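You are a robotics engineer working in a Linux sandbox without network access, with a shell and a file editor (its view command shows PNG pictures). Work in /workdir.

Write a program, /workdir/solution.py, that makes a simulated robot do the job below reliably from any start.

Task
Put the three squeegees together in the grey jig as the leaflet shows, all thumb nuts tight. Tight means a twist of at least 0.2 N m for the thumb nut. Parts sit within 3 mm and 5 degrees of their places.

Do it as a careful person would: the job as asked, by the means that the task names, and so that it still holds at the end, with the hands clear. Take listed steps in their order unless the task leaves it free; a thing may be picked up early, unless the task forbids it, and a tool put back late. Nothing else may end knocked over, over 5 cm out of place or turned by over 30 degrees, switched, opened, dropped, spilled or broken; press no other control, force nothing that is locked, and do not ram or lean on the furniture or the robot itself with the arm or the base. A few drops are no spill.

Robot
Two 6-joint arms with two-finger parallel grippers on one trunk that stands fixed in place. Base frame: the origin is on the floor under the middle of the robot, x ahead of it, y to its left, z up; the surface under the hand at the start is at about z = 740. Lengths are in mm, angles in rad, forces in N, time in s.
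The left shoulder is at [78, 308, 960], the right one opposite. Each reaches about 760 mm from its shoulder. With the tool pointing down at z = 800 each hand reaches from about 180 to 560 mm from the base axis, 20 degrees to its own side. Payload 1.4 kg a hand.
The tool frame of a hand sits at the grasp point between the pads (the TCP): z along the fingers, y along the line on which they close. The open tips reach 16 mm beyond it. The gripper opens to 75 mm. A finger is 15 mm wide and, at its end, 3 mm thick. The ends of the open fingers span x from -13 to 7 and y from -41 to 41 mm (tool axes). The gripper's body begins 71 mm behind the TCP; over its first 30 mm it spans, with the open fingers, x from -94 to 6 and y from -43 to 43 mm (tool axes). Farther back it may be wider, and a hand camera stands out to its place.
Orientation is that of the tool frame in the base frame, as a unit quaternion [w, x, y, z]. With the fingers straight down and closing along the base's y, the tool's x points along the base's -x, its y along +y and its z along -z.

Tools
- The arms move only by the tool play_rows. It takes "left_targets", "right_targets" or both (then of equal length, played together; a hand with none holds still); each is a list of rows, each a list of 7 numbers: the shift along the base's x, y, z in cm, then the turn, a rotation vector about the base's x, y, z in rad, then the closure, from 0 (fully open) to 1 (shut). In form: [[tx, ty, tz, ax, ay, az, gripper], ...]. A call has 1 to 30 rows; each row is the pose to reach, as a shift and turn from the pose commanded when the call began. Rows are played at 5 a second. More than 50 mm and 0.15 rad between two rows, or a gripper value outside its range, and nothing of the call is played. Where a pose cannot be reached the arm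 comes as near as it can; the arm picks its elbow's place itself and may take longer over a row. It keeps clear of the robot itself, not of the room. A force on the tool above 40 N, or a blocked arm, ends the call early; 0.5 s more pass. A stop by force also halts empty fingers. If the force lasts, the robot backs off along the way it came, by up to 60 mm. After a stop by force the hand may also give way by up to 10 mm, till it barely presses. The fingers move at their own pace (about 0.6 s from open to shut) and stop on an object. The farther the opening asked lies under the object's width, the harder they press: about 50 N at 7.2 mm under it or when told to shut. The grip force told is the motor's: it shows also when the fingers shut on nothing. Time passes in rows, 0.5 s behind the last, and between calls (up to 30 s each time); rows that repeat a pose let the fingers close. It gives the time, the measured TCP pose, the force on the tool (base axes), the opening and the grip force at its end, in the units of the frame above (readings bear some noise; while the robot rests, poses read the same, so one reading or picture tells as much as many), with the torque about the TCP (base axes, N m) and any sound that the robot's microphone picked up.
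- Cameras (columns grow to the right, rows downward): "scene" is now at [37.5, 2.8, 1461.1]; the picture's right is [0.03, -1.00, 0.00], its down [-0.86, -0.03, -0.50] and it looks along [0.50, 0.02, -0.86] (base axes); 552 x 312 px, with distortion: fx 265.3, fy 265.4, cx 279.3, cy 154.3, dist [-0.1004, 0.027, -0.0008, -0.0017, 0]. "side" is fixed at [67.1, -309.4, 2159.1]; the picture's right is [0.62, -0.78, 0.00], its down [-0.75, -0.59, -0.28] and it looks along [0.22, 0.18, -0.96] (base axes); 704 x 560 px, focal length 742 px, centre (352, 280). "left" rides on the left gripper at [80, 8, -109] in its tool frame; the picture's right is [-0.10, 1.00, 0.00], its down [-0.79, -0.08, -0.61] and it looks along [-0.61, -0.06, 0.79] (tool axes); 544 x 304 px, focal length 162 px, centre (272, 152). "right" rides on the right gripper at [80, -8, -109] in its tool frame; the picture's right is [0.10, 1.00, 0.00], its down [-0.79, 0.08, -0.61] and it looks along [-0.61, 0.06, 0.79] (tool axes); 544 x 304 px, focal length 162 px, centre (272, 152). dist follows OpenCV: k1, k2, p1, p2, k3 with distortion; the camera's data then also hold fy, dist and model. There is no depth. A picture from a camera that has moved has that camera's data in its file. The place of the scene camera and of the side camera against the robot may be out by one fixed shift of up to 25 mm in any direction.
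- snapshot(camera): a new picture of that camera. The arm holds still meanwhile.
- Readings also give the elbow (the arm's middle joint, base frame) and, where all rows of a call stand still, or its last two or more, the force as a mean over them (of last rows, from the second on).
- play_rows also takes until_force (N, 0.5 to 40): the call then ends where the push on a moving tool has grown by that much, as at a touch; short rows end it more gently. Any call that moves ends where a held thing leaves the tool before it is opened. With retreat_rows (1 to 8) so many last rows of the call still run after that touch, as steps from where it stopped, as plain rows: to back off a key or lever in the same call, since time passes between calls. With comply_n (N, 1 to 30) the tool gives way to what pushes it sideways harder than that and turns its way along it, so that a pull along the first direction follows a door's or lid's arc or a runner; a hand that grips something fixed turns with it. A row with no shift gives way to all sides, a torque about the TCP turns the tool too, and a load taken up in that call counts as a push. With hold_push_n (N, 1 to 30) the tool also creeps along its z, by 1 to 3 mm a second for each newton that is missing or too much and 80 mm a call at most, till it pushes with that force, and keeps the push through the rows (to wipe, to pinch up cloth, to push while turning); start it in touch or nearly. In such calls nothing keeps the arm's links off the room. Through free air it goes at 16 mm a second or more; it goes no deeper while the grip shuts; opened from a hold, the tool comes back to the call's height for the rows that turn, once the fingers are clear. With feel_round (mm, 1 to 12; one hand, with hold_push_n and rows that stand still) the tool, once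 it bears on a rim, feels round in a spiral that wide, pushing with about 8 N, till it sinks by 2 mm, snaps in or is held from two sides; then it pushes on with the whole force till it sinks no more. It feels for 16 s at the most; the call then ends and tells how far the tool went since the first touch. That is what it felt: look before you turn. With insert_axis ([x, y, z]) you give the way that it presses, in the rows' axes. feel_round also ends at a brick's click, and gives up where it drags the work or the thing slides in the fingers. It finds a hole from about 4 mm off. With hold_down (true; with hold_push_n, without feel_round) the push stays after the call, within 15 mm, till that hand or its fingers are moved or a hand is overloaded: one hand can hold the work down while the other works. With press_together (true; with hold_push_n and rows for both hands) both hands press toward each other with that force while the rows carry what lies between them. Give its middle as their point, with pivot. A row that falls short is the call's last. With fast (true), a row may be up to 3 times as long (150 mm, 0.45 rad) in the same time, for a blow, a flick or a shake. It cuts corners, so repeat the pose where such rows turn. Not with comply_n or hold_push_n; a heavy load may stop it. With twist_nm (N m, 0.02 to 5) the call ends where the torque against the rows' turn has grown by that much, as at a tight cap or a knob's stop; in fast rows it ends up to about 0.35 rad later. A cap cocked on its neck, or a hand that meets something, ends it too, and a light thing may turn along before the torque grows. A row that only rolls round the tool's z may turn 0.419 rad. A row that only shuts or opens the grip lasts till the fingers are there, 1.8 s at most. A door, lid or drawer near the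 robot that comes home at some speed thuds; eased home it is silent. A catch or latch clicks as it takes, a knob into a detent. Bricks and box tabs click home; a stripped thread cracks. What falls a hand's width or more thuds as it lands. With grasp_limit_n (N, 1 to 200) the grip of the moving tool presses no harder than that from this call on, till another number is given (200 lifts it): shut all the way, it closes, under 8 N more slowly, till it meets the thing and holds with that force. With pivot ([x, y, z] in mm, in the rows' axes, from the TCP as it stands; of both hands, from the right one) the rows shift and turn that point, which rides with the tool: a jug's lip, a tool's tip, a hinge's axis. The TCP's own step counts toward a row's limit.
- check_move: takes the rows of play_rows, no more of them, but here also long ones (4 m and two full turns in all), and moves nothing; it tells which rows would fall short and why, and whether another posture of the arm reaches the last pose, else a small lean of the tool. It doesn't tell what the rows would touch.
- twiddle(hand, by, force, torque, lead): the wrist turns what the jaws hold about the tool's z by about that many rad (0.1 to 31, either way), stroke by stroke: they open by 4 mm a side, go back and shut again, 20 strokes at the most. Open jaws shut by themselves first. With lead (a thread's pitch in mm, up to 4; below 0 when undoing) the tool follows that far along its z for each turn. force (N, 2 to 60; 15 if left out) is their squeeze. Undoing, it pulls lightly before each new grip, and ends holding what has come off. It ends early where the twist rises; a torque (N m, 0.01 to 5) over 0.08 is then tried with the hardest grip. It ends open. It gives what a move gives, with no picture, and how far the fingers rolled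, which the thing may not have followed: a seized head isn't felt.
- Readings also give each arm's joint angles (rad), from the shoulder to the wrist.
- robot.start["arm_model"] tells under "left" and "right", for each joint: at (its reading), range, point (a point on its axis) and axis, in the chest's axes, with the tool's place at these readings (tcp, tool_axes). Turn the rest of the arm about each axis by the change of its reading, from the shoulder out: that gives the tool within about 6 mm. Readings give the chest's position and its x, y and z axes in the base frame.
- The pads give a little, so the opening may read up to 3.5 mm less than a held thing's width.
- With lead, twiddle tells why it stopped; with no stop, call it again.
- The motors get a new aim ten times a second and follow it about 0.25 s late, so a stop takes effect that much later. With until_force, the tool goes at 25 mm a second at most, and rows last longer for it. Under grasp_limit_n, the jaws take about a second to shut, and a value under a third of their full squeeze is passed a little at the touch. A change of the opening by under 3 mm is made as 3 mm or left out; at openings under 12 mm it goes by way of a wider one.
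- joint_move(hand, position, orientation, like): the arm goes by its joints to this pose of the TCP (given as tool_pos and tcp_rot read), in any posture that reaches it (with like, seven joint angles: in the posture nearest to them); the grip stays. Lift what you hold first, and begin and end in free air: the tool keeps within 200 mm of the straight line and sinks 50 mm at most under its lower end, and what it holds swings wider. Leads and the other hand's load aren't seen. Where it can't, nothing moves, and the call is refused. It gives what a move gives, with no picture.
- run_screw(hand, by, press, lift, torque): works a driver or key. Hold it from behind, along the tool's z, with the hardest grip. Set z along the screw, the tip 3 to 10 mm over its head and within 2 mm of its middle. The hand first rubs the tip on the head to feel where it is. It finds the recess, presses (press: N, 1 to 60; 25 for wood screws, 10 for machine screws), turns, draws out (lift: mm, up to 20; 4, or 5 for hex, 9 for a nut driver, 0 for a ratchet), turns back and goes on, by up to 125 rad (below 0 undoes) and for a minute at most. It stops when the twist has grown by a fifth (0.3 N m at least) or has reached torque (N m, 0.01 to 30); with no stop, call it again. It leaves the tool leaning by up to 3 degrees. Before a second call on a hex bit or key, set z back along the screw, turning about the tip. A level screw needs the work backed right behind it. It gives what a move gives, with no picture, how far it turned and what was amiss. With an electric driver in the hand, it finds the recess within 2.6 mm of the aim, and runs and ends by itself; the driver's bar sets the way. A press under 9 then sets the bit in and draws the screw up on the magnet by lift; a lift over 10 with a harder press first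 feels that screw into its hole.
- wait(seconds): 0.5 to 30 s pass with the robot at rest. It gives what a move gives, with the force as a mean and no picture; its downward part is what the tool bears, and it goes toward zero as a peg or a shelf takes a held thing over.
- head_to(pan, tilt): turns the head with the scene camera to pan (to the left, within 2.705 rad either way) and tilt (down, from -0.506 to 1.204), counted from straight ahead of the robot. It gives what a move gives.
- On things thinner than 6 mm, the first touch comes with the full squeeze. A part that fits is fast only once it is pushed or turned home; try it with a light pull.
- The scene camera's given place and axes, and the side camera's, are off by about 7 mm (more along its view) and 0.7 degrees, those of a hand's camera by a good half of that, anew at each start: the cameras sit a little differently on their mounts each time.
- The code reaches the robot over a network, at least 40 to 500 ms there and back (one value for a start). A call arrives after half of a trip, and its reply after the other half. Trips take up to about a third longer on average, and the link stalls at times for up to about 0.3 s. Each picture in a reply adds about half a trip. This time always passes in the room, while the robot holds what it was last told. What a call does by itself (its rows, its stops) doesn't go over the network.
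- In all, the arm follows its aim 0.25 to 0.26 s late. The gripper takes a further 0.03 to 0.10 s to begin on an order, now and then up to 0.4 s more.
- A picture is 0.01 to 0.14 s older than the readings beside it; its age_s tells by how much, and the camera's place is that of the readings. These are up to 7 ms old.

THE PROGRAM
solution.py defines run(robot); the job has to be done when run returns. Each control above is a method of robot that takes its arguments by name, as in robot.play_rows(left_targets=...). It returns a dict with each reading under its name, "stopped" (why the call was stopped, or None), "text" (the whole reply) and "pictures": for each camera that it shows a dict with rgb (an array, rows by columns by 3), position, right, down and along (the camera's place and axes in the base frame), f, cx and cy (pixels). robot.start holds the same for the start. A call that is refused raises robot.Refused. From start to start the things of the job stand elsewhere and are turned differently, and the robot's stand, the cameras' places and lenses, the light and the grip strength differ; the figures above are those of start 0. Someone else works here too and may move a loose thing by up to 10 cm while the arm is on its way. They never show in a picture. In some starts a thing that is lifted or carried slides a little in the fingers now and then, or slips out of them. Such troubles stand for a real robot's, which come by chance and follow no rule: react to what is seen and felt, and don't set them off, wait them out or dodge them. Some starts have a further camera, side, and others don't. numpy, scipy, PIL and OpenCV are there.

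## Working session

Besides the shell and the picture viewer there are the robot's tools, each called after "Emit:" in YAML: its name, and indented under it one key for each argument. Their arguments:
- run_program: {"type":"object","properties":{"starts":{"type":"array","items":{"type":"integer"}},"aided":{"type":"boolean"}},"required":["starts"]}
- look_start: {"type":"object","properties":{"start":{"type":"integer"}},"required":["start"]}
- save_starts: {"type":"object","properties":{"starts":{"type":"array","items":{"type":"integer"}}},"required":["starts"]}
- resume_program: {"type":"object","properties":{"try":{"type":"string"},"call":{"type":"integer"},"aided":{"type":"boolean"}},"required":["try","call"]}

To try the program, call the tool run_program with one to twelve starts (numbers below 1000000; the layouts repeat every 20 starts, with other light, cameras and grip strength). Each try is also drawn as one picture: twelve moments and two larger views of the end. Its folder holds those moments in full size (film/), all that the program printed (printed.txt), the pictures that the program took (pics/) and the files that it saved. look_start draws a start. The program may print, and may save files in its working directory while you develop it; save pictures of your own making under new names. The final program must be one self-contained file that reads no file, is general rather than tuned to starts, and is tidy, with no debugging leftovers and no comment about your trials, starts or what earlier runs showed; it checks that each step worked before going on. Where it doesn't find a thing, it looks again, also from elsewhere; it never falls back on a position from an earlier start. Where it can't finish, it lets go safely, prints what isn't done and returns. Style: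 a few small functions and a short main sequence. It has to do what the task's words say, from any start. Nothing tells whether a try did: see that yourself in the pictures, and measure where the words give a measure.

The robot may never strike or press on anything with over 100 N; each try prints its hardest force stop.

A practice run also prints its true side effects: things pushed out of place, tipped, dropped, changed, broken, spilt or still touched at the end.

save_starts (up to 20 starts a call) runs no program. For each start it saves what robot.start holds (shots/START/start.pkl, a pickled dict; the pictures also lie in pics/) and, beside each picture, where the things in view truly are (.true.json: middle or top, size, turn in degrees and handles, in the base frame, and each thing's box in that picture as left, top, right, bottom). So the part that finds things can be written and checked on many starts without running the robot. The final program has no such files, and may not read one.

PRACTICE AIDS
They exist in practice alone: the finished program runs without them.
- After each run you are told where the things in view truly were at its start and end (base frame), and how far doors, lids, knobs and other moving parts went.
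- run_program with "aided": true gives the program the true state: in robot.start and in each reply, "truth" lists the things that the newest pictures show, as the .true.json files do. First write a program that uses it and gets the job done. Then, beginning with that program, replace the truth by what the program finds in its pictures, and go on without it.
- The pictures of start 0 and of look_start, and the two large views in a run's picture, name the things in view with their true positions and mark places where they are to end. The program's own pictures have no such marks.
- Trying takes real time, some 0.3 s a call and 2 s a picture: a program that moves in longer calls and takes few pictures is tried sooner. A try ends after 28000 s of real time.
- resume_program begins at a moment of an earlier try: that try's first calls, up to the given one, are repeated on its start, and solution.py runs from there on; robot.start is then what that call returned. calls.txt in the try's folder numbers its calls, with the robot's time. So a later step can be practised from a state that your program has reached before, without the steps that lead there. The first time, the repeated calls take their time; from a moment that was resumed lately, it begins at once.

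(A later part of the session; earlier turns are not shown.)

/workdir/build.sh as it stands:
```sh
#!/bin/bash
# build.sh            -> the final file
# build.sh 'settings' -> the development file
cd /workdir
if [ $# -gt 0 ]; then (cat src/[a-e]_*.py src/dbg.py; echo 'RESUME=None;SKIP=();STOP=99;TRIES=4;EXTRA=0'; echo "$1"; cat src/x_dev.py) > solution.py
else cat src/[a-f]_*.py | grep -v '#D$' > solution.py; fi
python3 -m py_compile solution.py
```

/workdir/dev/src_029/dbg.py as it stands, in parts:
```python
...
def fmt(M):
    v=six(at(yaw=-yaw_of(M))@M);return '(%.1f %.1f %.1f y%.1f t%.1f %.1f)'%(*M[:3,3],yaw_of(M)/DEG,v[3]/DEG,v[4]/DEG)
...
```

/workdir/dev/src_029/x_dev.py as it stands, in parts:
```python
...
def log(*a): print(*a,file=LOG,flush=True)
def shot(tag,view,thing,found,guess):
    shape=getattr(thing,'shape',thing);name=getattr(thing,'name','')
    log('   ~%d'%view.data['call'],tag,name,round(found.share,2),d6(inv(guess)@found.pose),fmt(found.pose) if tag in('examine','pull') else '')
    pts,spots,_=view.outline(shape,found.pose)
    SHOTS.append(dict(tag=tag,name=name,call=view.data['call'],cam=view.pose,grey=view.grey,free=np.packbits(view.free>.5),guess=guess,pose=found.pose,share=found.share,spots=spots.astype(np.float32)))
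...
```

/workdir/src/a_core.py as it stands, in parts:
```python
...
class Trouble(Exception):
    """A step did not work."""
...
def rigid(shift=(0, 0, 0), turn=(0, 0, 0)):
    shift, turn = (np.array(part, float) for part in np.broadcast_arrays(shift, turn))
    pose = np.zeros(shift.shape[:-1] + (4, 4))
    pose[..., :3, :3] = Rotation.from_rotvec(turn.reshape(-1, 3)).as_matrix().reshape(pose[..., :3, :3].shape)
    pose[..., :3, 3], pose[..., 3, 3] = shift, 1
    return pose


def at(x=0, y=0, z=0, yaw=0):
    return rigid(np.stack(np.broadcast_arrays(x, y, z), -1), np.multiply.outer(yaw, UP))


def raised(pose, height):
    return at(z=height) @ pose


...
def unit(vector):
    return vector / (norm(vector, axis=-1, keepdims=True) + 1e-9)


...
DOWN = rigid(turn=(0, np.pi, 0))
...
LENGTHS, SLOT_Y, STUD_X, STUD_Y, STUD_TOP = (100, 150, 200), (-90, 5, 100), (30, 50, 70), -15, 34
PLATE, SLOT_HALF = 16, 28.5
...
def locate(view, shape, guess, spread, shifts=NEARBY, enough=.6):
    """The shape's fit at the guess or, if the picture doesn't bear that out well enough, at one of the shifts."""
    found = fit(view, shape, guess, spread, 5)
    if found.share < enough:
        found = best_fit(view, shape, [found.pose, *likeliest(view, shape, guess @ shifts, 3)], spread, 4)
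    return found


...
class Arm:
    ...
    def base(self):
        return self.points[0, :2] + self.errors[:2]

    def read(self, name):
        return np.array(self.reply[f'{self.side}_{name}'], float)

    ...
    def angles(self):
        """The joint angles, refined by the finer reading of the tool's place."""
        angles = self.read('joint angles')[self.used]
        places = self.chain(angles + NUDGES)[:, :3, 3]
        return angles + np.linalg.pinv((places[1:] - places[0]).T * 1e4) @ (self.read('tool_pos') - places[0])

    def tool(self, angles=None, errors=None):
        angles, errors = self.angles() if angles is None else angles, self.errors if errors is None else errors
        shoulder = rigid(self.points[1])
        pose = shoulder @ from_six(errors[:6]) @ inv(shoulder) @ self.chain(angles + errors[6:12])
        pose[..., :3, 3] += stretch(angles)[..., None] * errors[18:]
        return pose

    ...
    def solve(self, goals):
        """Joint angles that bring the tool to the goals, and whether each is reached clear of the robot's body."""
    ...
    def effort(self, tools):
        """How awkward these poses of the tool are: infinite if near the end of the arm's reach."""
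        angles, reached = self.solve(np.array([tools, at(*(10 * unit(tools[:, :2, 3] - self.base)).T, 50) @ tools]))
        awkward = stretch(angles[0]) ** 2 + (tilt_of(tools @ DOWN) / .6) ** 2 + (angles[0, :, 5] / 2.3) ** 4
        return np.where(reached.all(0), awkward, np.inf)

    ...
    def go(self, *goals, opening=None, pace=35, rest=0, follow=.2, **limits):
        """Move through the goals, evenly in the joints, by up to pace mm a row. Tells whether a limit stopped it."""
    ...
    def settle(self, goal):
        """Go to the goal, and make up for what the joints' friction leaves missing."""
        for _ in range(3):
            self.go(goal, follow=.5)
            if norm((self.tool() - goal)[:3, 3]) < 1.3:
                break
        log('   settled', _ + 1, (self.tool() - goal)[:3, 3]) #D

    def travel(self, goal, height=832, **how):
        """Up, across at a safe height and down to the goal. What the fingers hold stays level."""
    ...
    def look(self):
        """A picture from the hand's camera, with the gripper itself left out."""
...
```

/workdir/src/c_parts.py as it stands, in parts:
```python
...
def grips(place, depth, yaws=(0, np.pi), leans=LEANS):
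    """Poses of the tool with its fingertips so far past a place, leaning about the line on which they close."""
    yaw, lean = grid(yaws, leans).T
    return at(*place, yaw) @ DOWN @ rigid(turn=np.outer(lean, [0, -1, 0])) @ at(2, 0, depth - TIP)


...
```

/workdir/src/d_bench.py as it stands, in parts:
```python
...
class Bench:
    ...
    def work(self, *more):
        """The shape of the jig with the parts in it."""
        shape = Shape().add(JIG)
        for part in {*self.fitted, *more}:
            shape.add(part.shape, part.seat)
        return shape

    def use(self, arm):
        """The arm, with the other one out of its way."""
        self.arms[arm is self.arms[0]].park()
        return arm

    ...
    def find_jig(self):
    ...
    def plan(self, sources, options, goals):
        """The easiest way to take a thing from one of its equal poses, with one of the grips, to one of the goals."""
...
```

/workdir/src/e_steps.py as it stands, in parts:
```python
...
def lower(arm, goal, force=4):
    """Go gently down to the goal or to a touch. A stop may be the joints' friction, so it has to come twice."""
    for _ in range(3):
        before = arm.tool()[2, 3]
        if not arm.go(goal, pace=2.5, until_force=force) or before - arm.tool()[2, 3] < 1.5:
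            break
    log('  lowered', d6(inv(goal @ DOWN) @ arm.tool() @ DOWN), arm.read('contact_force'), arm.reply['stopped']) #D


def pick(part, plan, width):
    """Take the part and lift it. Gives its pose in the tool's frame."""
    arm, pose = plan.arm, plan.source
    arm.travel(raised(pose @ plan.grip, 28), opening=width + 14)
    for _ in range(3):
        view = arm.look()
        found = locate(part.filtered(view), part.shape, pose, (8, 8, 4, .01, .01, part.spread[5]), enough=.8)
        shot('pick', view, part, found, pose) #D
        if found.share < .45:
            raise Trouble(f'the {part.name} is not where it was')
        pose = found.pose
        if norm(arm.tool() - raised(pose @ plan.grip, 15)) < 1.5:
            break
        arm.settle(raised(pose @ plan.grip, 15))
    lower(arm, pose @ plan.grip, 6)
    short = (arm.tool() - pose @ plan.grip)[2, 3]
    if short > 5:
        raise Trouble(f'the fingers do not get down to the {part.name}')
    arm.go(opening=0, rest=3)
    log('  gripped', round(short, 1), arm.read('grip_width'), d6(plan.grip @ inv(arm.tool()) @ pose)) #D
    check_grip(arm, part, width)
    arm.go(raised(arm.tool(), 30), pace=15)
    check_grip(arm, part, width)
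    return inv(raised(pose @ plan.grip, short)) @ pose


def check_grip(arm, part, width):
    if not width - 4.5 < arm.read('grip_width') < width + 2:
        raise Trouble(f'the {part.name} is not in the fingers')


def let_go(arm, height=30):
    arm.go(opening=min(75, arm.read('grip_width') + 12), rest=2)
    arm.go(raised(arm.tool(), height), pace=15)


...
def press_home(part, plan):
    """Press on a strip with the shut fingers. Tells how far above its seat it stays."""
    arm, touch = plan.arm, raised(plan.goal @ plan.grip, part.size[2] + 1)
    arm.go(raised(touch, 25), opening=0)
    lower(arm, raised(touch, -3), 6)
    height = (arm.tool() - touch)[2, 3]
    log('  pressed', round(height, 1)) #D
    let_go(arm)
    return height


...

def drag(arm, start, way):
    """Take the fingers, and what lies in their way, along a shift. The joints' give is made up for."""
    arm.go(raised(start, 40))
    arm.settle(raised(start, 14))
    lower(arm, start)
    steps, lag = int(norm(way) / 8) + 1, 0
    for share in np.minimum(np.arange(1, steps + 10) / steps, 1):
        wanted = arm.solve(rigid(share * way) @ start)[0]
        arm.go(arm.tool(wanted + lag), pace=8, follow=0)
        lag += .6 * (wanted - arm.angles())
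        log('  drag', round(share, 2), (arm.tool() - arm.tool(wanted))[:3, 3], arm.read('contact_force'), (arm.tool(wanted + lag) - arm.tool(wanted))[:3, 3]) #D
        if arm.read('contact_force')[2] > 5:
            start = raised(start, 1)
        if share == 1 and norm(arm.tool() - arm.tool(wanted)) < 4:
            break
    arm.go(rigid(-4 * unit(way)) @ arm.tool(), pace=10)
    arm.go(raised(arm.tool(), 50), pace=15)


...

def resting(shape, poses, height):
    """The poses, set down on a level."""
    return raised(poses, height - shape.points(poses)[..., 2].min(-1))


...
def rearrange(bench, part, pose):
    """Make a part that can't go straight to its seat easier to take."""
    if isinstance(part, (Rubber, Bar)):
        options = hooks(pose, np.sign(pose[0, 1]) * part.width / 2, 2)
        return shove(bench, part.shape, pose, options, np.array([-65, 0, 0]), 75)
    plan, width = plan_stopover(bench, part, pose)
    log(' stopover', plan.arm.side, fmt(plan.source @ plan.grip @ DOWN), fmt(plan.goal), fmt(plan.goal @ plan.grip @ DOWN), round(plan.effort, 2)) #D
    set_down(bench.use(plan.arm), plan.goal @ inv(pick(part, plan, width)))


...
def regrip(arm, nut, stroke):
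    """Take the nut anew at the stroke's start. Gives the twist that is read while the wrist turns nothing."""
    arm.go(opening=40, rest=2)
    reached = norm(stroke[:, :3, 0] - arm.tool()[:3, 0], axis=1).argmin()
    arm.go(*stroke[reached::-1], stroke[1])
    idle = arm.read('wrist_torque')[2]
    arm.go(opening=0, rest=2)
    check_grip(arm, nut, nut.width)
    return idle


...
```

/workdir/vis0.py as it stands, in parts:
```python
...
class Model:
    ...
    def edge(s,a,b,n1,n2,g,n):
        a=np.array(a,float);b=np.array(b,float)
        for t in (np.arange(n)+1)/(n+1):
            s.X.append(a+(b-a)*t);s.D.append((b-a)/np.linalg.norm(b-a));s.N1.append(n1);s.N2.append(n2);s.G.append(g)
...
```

```bash
cd /workdir && for s in 107 100 105; do echo "#$s"; sed -n '/CHECKPOINT/,$p' runs/034_start$s/log.txt | grep -v "CHECKP\|settled" | awk '/drag/{n++; if(n%2) next} {print}' | head -34 | cut -c1-120; done
```

```text
#107
== fetch_jig t 76.4
jig (500.9 -19.6 740.0 y-90.1 t-0.1 0.0) 0.99
 pull right (457.1 -19.6 773.8 y-0.1 t0.0 -4.9) [-125.08    0.      0.  ]
   ~76 pull  0.99 [0.4 1.7 0.5 | 0.2 -0.1 0.2] (502.6 -20.0 740.5 y-89.9 t0.2 -0.0)
  lowered [-0.2 0.7 0.4 | 0.2 0.0 -0.1] [0.8 0.5 0.6] None
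  drag 0.12 [ 8.17  0.43 -0.59] [ 3.8  0.3 -0.9] [-6.33 -0.33  1.25]
  drag 0.25 [18.48  2.59  0.8 ] [10.1 -0.5  2.4] [-25.35  -3.04   2.84]
  drag 0.38 [16.88  5.98  2.23] [13.2  0.6  6.8] [-45.7  -10.3    4.24]
  drag 0.5 [8.71 6.02 0.41] [12.4  1.6  4.3] [-58.82 -18.6    7.27]
  drag 0.62 [-1.96  1.6   0.83] [12.3  3.3  6.8] [-53.25 -22.51   5.45]
  drag 0.75 [ 1.17 -1.66 -0.43] [12.3  0.4  7. ] [-53.53 -22.95   6.11]
  drag 0.88 [-4.61 -4.41 -1.84] [11.1 -0.3  4.2] [-50.06 -19.91   6.6 ]
  drag 1.0 [-38.13 -15.54   3.69] [ 0.8  0.6 -0.2] [-21.26  -8.62   2.6 ]
  drag 1.0 [-9.02 -4.08  0.28] [1.1 0.6 0. ] [-2.89 -1.42  0.77]
== fetch_jig t 113.3
jig (376.7 -23.4 740.0 y-89.8 t-0.1 0.0) 0.99
== return_jig t 119.0
jig (376.7 -23.4 740.0 y-89.8 t-0.1 0.0) 0.99
 pull left (216.9 -24.0 761.6 y-89.8 t-15.0 0.1) [132.23   4.01   0.  ]
   ~110 pull  0.97 [0.8 -3.0 -2.1 | -0.3 -0.1 0.1] (373.7 -24.2 737.9 y-89.7 t-0.4 -0.1)
TROUBLE a place is out of the left arm's reach
== return_jig t 131.6
jig (376.7 -23.4 740.0 y-89.8 t-0.1 0.0) 0.99
 pull left (216.9 -24.0 761.6 y-89.8 t-15.0 0.1) [132.23   4.01   0.  ]
   ~120 pull  0.98 [-0.2 -2.5 -2.3 | -0.4 -0.0 0.2] (374.2 -23.2 737.7 y-89.6 t-0.4 -0.0)
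TROUBLE a place is out of the left arm's reach
== return_jig t 148.6
jig (376.7 -23.4 740.0 y-89.8 t-0.1 0.0) 0.99
 pull left (216.8 -24.0 761.6 y-89.8 t-15.0 0.1) [132.24   4.01   0.  ]
   ~130 pull  0.97 [-0.1 -2.8 -2.3 | -0.4 -0.0 0.2] (373.9 -23.3 737.7 y-89.6 t-0.4 -0.0)
TROUBLE a place is out of the left arm's reach
== return_jig t 165.9
jig (376.7 -23.4 740.0 y-89.8 t-0.1 0.0) 0.99
 pull left (216.9 -24.0 761.6 y-89.8 t-15.0 0.1) [132.23   4.     0.  ]
#100
== fetch_jig t 91.5
jig (502.2 -40.8 740.0 y-89.4 t0.1 0.0) 0.98
 pull right (459.6 -41.2 773.9 y0.6 t0.0 -0.1) [-131.68    0.      0.  ]
   ~78 pull  0.99 [0.3 1.5 0.6 | 0.1 0.0 -0.0] (503.6 -41.0 740.6 y-89.4 t0.2 0.0)
  lowered [-0.2 -0.1 0.6 | 0.0 0.2 0.1] [-0.7 -0.3 -0.5] None
  drag 0.12 [ 7.52 -0.38 -1.19] [4.3 0.3 1.9] [-5.57  0.7   1.55]
  drag 0.24 [20.04  0.77 -1.42] [10.4 -3.1  3. ] [-25.5   -0.09   4.74]
  drag 0.35 [14.22  6.33  0.91] [11.4 -0.6  6.2] [-43.53  -7.1    7.5 ]
  drag 0.47 [ 6.15  4.77 -0.97] [12.1  0.4  4.1] [-52.59 -14.47  10.6 ]
  drag 0.59 [-7.39 -4.56 -0.57] [11.1 -0.2  3.7] [-46.48 -13.7    9.98]
  drag 0.71 [-2.82 -3.    0.44] [10.2  1.   0.8] [-42.23 -10.47   8.93]
  drag 0.82 [ 1.26 -0.76  0.02] [11.3 -1.1  5.4] [-42.38  -9.62   8.66]
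  drag 0.94 [-9.19 -2.02  0.5 ] [ 8.8  0.4 -0.2] [-34.5   -9.31   7.75]
  drag 1.0 [-28.84 -10.29   4.46] [ 0.3 -0.4 -0.6] [-14.05  -3.29   3.62]
  drag 1.0 [-4.81 -1.34  1.67] [0.7 1.4 0.1] [-2.04 -0.68  0.6 ]
  drag 1.0 [-0.52  0.17  0.28] [0.4 0.8 2.5] [0.55 0.1  0.29]
== fetch_jig t 132.7
jig (374.0 -42.6 740.0 y-88.7 t0.1 0.0) 0.97
== return_jig t 137.4
jig (374.0 -42.6 740.0 y-88.7 t0.1 0.0) 0.97
 pull right (214.2 -46.4 761.2 y91.3 t15.0 -0.3) [136.12   1.94   0.  ]
   ~113 pull  0.97 [0.4 -0.6 -3.3 | -0.5 0.2 -0.4] (373.4 -43.0 736.7 y-89.1 t-0.4 0.2)
  lowered [-0.6 0.0 -0.2 | -0.1 0.1 0.1] [ 0.  -0.6 -0.4] None
  drag 0.11 [-5.94 -0.79  0.37] [-4.2  0.1 -0.4] [ 4.12  0.29 -0.13]
  drag 0.22 [-12.9   -4.43   3.63] [-7.5  0.4  0.7] [18.22  3.94 -2.52]
  drag 0.33 [-11.53  -6.6    4.97] [-10.1   1.    4.2] [32.54 11.16 -6.  ]
  drag 0.44 [-14.05  -6.8    3.84] [-13.6  -0.5   8.1] [47.77 18.48 -8.  ]
  drag 0.56 [-22.22  -6.21   2.54] [-25.2  -2.3  -1.8] [72.79 24.42 -4.14]
  drag 0.67 [48.7   1.23  6.39] [-8.4 -0.7 16.8] [60.82 25.45 -9.15]
  drag 0.78 [36.74  5.54  1.33] [ 2.7 -0.3 27.6] [  9.85  17.23 -15.08]
  drag 0.89 [18.93  4.27 -1.97] [ 7.6  0.9 28.6] [-17.99  11.56 -12.3 ]
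  drag 1.0 [-0.97  4.66 -2.03] [ 7.2  0.3 24.8] [-23.17   6.96 -10.08]
  drag 1.0 [-8.01  3.82 -2.62] [ 6.7  2.5 17.8] [-15.11   2.56  -7.83]
  drag 1.0 [-7.59  3.53 -3.03] [0.6 0.6 6. ] [-5.91 -1.92 -4.64]
#105
== fetch_jig t 87.5
jig (467.6 133.9 740.0 y92.1 t0.0 -0.0) 0.99
 pull left (537.3 136.5 773.4 y2.1 t0.0 -10.0) [-85.92   0.     0.  ]
   ~79 pull  1.0 [0.6 -2.0 -0.8 | -0.3 -0.1 0.1] (469.6 134.6 739.2 y92.2 t-0.3 -0.1)
  lowered [0.7 0.8 -0.4 | 0.2 -0.2 0.2] [ 2.4 -1.   2. ] None
  drag 0.18 [ 8.2  -0.41  0.2 ] [ 5.2 -1.   2.4] [-7.07  0.44  0.08]
  drag 0.36 [18.95 -1.71  1.43] [8.7 0.2 1.2] [-26.93   2.44   0.79]
  drag 0.55 [-20.04   2.89   1.64] [-0.6  0.4  0.2] [-25.74   3.08  -1.56]
  drag 0.73 [-16.01   2.98  -0.68] [-0.5 -0.3  2.3] [-0.56 -0.46 -1.01]
  drag 0.91 [ 5.1  -0.57 -0.38] [ 2.6 -0.6  0.5] [-1.19 -0.86 -0.53]
  drag 1.0 [-3.11  1.55  0.09] [-1.   0.  -0.3] [-2.84 -1.42 -0.27]
== fetch_jig t 118.1
jig (456.0 132.9 740.0 y93.0 t0.0 -0.0) 0.99
 pull left (527.0 136.6 773.7 y3.0 t0.0 -5.0) [-74.32   0.     0.  ]
   ~104 pull  0.99 [0.5 -2.6 -0.0 | -0.4 -0.0 -0.2] (458.5 133.5 740.0 y92.8 t-0.4 -0.1)
  lowered [-0.9 0.6 -1.5 | -0.0 0.2 -0.0] [-2.2  1.3  0.5] None
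  drag 0.2 [ 6.4   0.26 -1.47] [ 3.8 -0.3  4.2] [-6.3  -0.17  1.78]
  drag 0.4 [16.47 -1.44  0.43] [8.9 1.  0. ] [-23.31   0.97   3.59]
  drag 0.6 [17.25 -3.39  1.76] [9.  1.3 1.1] [-43.27   4.96   5.33]
  drag 0.8 [ 6.5  -1.95  0.96] [12.4 -0.7  4. ] [-55.87   8.91   7.64]
  drag 1.0 [-9.04  1.97  0.04] [9.1 0.9 4.3] [-48.21   8.4    6.  ]
  drag 1.0 [-10.42   2.03  -0.03] [6.9 0.9 2.6] [-35.83   6.13   4.29]
  drag 1.0 [-9.65  2.73  0.  ] [ 2.7  0.4 -3.1] [-24.25   3.41   2.94]
  drag 1.0 [-8.93  1.93 -0.28] [0.3 2.7 0. ] [-13.31   0.9    2.65]
  drag 1.0 [-7.06  0.93 -0.02] [ 1.3  0.  -0.4] [-4.23 -0.5   2.64]
== fetch_jig t 155.1
jig (382.2 131.8 740.0 y93.2 t-0.1 -0.0) 1.0
== return_jig t 159.8
jig (382.2 131.8 740.0 y93.2 t-0.1 -0.0) 1.0
 pull left (224.0 122.7 760.9 y-87.0 t-20.0 1.1) [93.33  2.31 -0.  ]
   ~137 pull  0.99 [1.1 3.2 -2.6 | 0.3 0.1 0.0] (379.0 132.7 737.4 y93.2 t0.2 0.1)
  lowered [-0.1 0.8 1.3 | 0.1 -0.0 0.4] [ 0.1 -0.6  0.3] None
  drag 0.08 [-0.58 -0.09  1.05] [-0.7  0.6 -0.2] [ 0.35  0.05 -0.63]
  drag 0.25 [-11.63   1.31   2.65] [-6.4 -1.2 -1.1] [11.72 -1.22 -2.6 ]
```

```bash
cd /workdir && python3 - <<'EOF'
def sub(f,a,b):
    s=open(f).read();assert s.count(a)==1,(f,a);open(f,'w').write(s.replace(a,b))
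def between(f,a,b,new):
    s=open(f).read();i=s.index(a);j=s.index(b,i);open(f,'w').write(s[:i]+new+s[j:])
E='src/e_steps.py'
between(E,'def drag(','def resting','''def approach(bench, shape, pose, options, way, opening):
    """Put the fingers at that one of these poses on a thing from which they can follow a shift. Gives the arm."""
    efforts = np.array([arm.effort(pose @ options) + arm.effort(rigid(way) @ pose @ options) for arm in bench.arms])
    if efforts.min() == np.inf:
        raise Trouble('a thing lies out of reach')
    arm, grip = bench.use(bench.arms[efforts.min(1).argmin()]), options[efforts.min(0).argmin()]
    log(' pull', arm.side, fmt(pose @ grip @ DOWN), way) #D
    arm.travel(raised(pose @ grip, 45), opening=opening)
    for _ in range(2):
        view = arm.look()
        found = locate(view, shape, pose, (10, 10, 6, .02, .02, .1), enough=.8)
        shot('pull', view, shape, found, pose) #D
        if found.share < .45:
            raise Trouble('a thing is not where it was')
        pose = found.pose
        arm.settle(raised(pose @ grip, 22))
    if lower(arm, pose @ grip) > 3.5:
        raise Trouble('the fingers do not get down to a thing')
    return arm


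def drag(arm, way, lift=0):
    """Take the fingers, and what they hold or hook, along a shift. The joints' give is made up for."""
    start, lag = raised(arm.tool(), lift), 0
    for shift in np.linspace(0, way, int(norm(way) / 8) + 2).tolist() + [way] * 4:
        wanted = arm.solve(rigid(shift) @ start)[0]
        arm.go(arm.tool(wanted + lag), pace=8, follow=0)
        lag += .6 * (wanted - arm.angles())
        log('  drag', np.array(shift), (arm.tool() - arm.tool(wanted))[:3, 3], arm.read('contact_force'), (arm.tool(wanted + lag) - arm.tool(wanted))[:3, 3]) #D
        if norm(arm.read('contact_force')) > 25:
            break
    arm.go(raised(arm.tool(), -lift), pace=10, follow=0)


def move_jig(bench, way):
    """Slide the jig by one of its nearest brackets. That end is raised a little, so as not to catch on the table's edge."""
    ahead = np.sign(bench.jig[0, 1])
    slot, options = 0 if ahead > 0 else 2, []
    for side in (-1, 1):
        outside, yaws = (10.3, [(1 - side) * np.pi / 2]) if bench.fitted else (4.5, [0, np.pi])
        options += list(grips((side * (LENGTHS[slot] / 2 + outside), SLOT_Y[slot] - 22.5 * ahead, PLATE + 1), 0, yaws, [0]))
    arm = approach(bench, bench.work(), bench.jig, np.array(options), way, 40)
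    arm.go(opening=0, rest=3)
    log('  gripped', arm.read('grip_width')) #D
    check_grip(arm, 'jig', 28)
    drag(arm, way, 6)
    let_go(arm, 50)


def fetch_jig(bench):
    """The far studs are beyond the hands' reach, so the empty jig is brought nearer."""
    jig = bench.find_jig()
    bench.home = jig if bench.home is None else bench.home
    beyond = jig[0, 3] - np.mean([arm.base[0] for arm in bench.arms]) - 315
    if beyond > 15:
        move_jig(bench, np.array([-beyond, 0, 0]))
    return beyond <= 15


def return_jig(bench):
    way = (bench.home - bench.find_jig())[:3, 3]
    if norm(way) > 35:
        move_jig(bench, way - 20 * unit(way))
    return norm(way) <= 35


def pull_strip(bench, part, pose):
    """Pull it towards the robot by its far edge, with the straight side of two open fingers."""
    ahead, way = np.sign(pose[0, 1]), np.array([-65., 0, 0])
    hooks = grips((0, ahead * (part.width / 2 + 13), 2), 0, [ahead * np.pi / 2])
    arm = approach(bench, part.shape, pose, hooks, way, 75)
    drag(arm, way)
    arm.go(at(4, 0, 4) @ arm.tool(), at(4, 0, 35) @ arm.tool(), pace=15)


''')
between(E,"        options = hooks(pose","    plan, width = plan_stopover","        return pull_strip(bench, part, pose)\n")
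sub(E,'''    """Go gently down to the goal or to a touch. A stop may be the joints' friction, so it has to come twice."""''','''    """Go gently down to the goal or to a touch, and tell how far above the goal that is. A stop may be the joints'
    friction, so it has to come twice."""''')
sub(E,'''arm.reply['stopped']) #D


def pick''','''bool(arm.reply['stopped'])) #D
    return (arm.tool() - goal)[2, 3]


def pick''')
sub(E,'''    lower(arm, pose @ plan.grip, 6)
    short = (arm.tool() - pose @ plan.grip)[2, 3]
''','''    short = lower(arm, pose @ plan.grip, 6)
''')
sub(E,'''    lower(arm, raised(touch, -3), 6)
    height = (arm.tool() - touch)[2, 3]
''','''    height = lower(arm, raised(touch, -3), 6) - 3
''')
s=open(E).read().replace("check_grip(arm, part, ","check_grip(arm, part.name, ").replace("check_grip(arm, nut, ","check_grip(arm, nut.name, ").replace("def check_grip(arm, part.name, width):","def check_grip(arm, name, width):").replace("raise Trouble(f'the {part.name} is not in the fingers')","raise Trouble(f'the {name} is not in the fingers')")
open(E,'w').write(s)
EOF
./build.sh 'STOP=99;SKIP=tuple(range(4,24))'
```

```text
(no output)
```

Emit:
run_program:
  starts: [107,105,100]

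```text
start 107: the program ran to its end; ended at 207 s after 172 calls; force stops 0; side effects: none; picture: runs/035_start107/film.png
truly, at the start (base frame, mm): squeegee jig middle [500.0, 0.0, 752.0], turned -90.0 degrees; long squeegee handle middle [631.0, 351.0, 766.0], turned 88.0 degrees; orange squeegee rubber middle [638.0, -290.0, 760.0], turned -86.0 degrees; long clamp bar middle [435.0, -304.0, 759.0], turned -86.0 degrees; medium squeegee handle middle [603.0, 191.0, 766.0], turned -170.0 degrees; green squeegee rubber middle [570.0, -294.0, 760.0], turned -86.0 degrees; medium clamp bar middle [386.0, -308.0, 759.0], turned -86.0 degrees; short squeegee handle middle [461.0, 295.0, 766.0], turned -90.0 degrees; blue squeegee rubber middle [502.0, -299.0, 760.0], turned -86.0 degrees; short clamp bar middle [336.0, -311.0, 759.0], turned -86.0 degrees; thumb nut middle [561.0, 354.0, 757.0], turned 31.0 degrees; thumb nut middle [465.0, 406.0, 757.0], turned -1.0 degrees; thumb nut middle [332.0, 432.0, 749.0], turned 65.0 degrees; thumb nut middle [487.0, 183.0, 757.0], turned 25.0 degrees; thumb nut middle [437.0, 200.0, 757.0], turned 15.0 degrees; thumb nut middle [373.0, 261.0, 757.0], turned 58.0 degrees
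truly, at the end (base frame, mm): squeegee jig middle [471.0, -3.0, 752.0], turned -90.0 degrees; long squeegee handle middle [631.0, 351.0, 766.0], turned 87.0 degrees; orange squeegee rubber middle [638.0, -290.0, 760.0], turned -86.0 degrees; long clamp bar middle [435.0, -304.0, 759.0], turned -86.0 degrees; medium squeegee handle middle [603.0, 191.0, 766.0], turned -170.0 degrees; green squeegee rubber middle [570.0, -294.0, 760.0], turned -86.0 degrees; medium clamp bar middle [386.0, -308.0, 759.0], turned -86.0 degrees; short squeegee handle middle [382.0, -3.0, 773.0], turned -90.0 degrees; blue squeegee rubber middle [502.0, -299.0, 760.0], turned -86.0 degrees; short clamp bar middle [336.0, -311.0, 759.0], turned -86.0 degrees; thumb nut middle [561.0, 354.0, 757.0], turned 31.0 degrees; thumb nut middle [465.0, 406.0, 757.0], turned -1.0 degrees; thumb nut middle [332.0, 432.0, 749.0], turned 65.0 degrees; thumb nut middle [487.0, 183.0, 757.0], turned 25.0 degrees; thumb nut middle [437.0, 200.0, 757.0], turned 15.0 degrees; thumb nut middle [373.0, 261.0, 757.0], turned 58.0 degrees
real 149 cpu 19

start 105: the program ran to its end; ended at 210 s after 169 calls; force stops 0; side effects: none; picture: runs/035_start105/film.png
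truly, at the start (base frame, mm): squeegee jig middle [456.0, 110.0, 752.0], turned 92.0 degrees; long squeegee handle middle [638.0, 404.0, 766.0], turned -89.0 degrees; orange squeegee rubber middle [630.0, -183.0, 760.0], turned -90.0 degrees; long clamp bar middle [427.0, -184.0, 759.0], turned -90.0 degrees; medium squeegee handle middle [551.0, 402.0, 766.0], turned -89.0 degrees; green squeegee rubber middle [562.0, -183.0, 760.0], turned -90.0 degrees; medium clamp bar middle [377.0, -184.0, 759.0], turned -90.0 degrees; short squeegee handle middle [414.0, 418.0, 766.0], turned 89.0 degrees; blue squeegee rubber middle [494.0, -184.0, 760.0], turned -90.0 degrees; short clamp bar middle [327.0, -184.0, 759.0], turned -90.0 degrees; thumb nut middle [486.0, 308.0, 757.0], turned 151.0 degrees; thumb nut middle [567.0, 520.0, 757.0], turned -57.0 degrees; thumb nut middle [349.0, 358.0, 757.0], turned 26.0 degrees; thumb nut middle [342.0, 512.0, 757.0], turned -114.0 degrees; thumb nut middle [328.0, 458.0, 757.0], turned 17.0 degrees; thumb nut middle [444.0, 539.0, 753.0], turned 179.0 degrees
truly, at the end (base frame, mm): squeegee jig middle [428.0, 109.0, 752.0], turned 90.0 degrees; long squeegee handle middle [638.0, 404.0, 766.0], turned -89.0 degrees; orange squeegee rubber middle [630.0, -183.0, 760.0], turned -90.0 degrees; long clamp bar middle [427.0, -184.0, 759.0], turned -90.0 degrees; medium squeegee handle middle [551.0, 402.0, 766.0], turned -89.0 degrees; green squeegee rubber middle [562.0, -183.0, 760.0], turned -90.0 degrees; medium clamp bar middle [377.0, -184.0, 759.0], turned -90.0 degrees; short squeegee handle middle [517.0, 108.0, 773.0], turned 90.0 degrees; blue squeegee rubber middle [494.0, -184.0, 760.0], turned -90.0 degrees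; short clamp bar middle [327.0, -184.0, 759.0], turned -90.0 degrees; thumb nut middle [486.0, 308.0, 757.0], turned 151.0 degrees; thumb nut middle [567.0, 520.0, 757.0], turned -57.0 degrees; thumb nut middle [349.0, 358.0, 757.0], turned 26.0 degrees; thumb nut middle [342.0, 512.0, 757.0], turned -114.0 degrees; thumb nut middle [328.0, 458.0, 757.0], turned 17.0 degrees; thumb nut middle [444.0, 539.0, 753.0], turned 179.0 degrees
real 144 cpu 19

start 100: the program ran to its end; ended at 287 s after 204 calls; force stops 0; side effects: none; picture: runs/035_start100/film.png
truly, at the start (base frame, mm): squeegee jig middle [500.0, -50.0, 752.0], turned -90.0 degrees; long squeegee handle middle [624.0, 318.0, 766.0], turned -91.0 degrees; orange squeegee rubber middle [636.0, -367.0, 760.0], turned -89.0 degrees; long clamp bar middle [433.0, -370.0, 759.0], turned -89.0 degrees; medium squeegee handle middle [527.0, 240.0, 766.0], turned -88.0 degrees; green squeegee rubber middle [568.0, -368.0, 760.0], turned -89.0 degrees; medium clamp bar middle [383.0, -370.0, 759.0], turned -89.0 degrees; short squeegee handle middle [440.0, 237.0, 766.0], turned -88.0 degrees; blue squeegee rubber middle [500.0, -369.0, 760.0], turned -89.0 degrees; short clamp bar middle [333.0, -371.0, 759.0], turned -89.0 degrees; thumb nut middle [506.0, 383.0, 748.0], turned 176.0 degrees; thumb nut middle [445.0, 371.0, 752.0], turned 81.0 degrees; thumb nut middle [312.0, 343.0, 757.0], turned 95.0 degrees; thumb nut middle [540.0, 131.0, 757.0], turned -157.0 degrees; thumb nut middle [380.0, 276.0, 757.0], turned 171.0 degrees; thumb nut middle [320.0, 298.0, 757.0], turned -5.0 degrees
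truly, at the end (base frame, mm): squeegee jig middle [476.0, -53.0, 752.0], turned -92.0 degrees; long squeegee handle middle [624.0, 318.0, 766.0], turned -91.0 degrees; orange squeegee rubber middle [636.0, -367.0, 760.0], turned -89.0 degrees; long clamp bar middle [433.0, -370.0, 759.0], turned -89.0 degrees; medium squeegee handle middle [527.0, 240.0, 766.0], turned -88.0 degrees; green squeegee rubber middle [568.0, -368.0, 760.0], turned -89.0 degrees; medium clamp bar middle [383.0, -370.0, 759.0], turned -89.0 degrees; short squeegee handle middle [386.0, -50.0, 773.0], turned -92.0 degrees; blue squeegee rubber middle [500.0, -369.0, 760.0], turned -89.0 degrees; short clamp bar middle [333.0, -371.0, 759.0], turned -89.0 degrees; thumb nut middle [506.0, 383.0, 748.0], turned 176.0 degrees; thumb nut middle [445.0, 371.0, 752.0], turned 81.0 degrees; thumb nut middle [312.0, 343.0, 757.0], turned 95.0 degrees; thumb nut middle [540.0, 131.0, 757.0], turned -157.0 degrees; thumb nut middle [380.0, 276.0, 757.0], turned 171.0 degrees; thumb nut middle [320.0, 298.0, 757.0], turned -5.0 degrees
real 200 cpu 23
```

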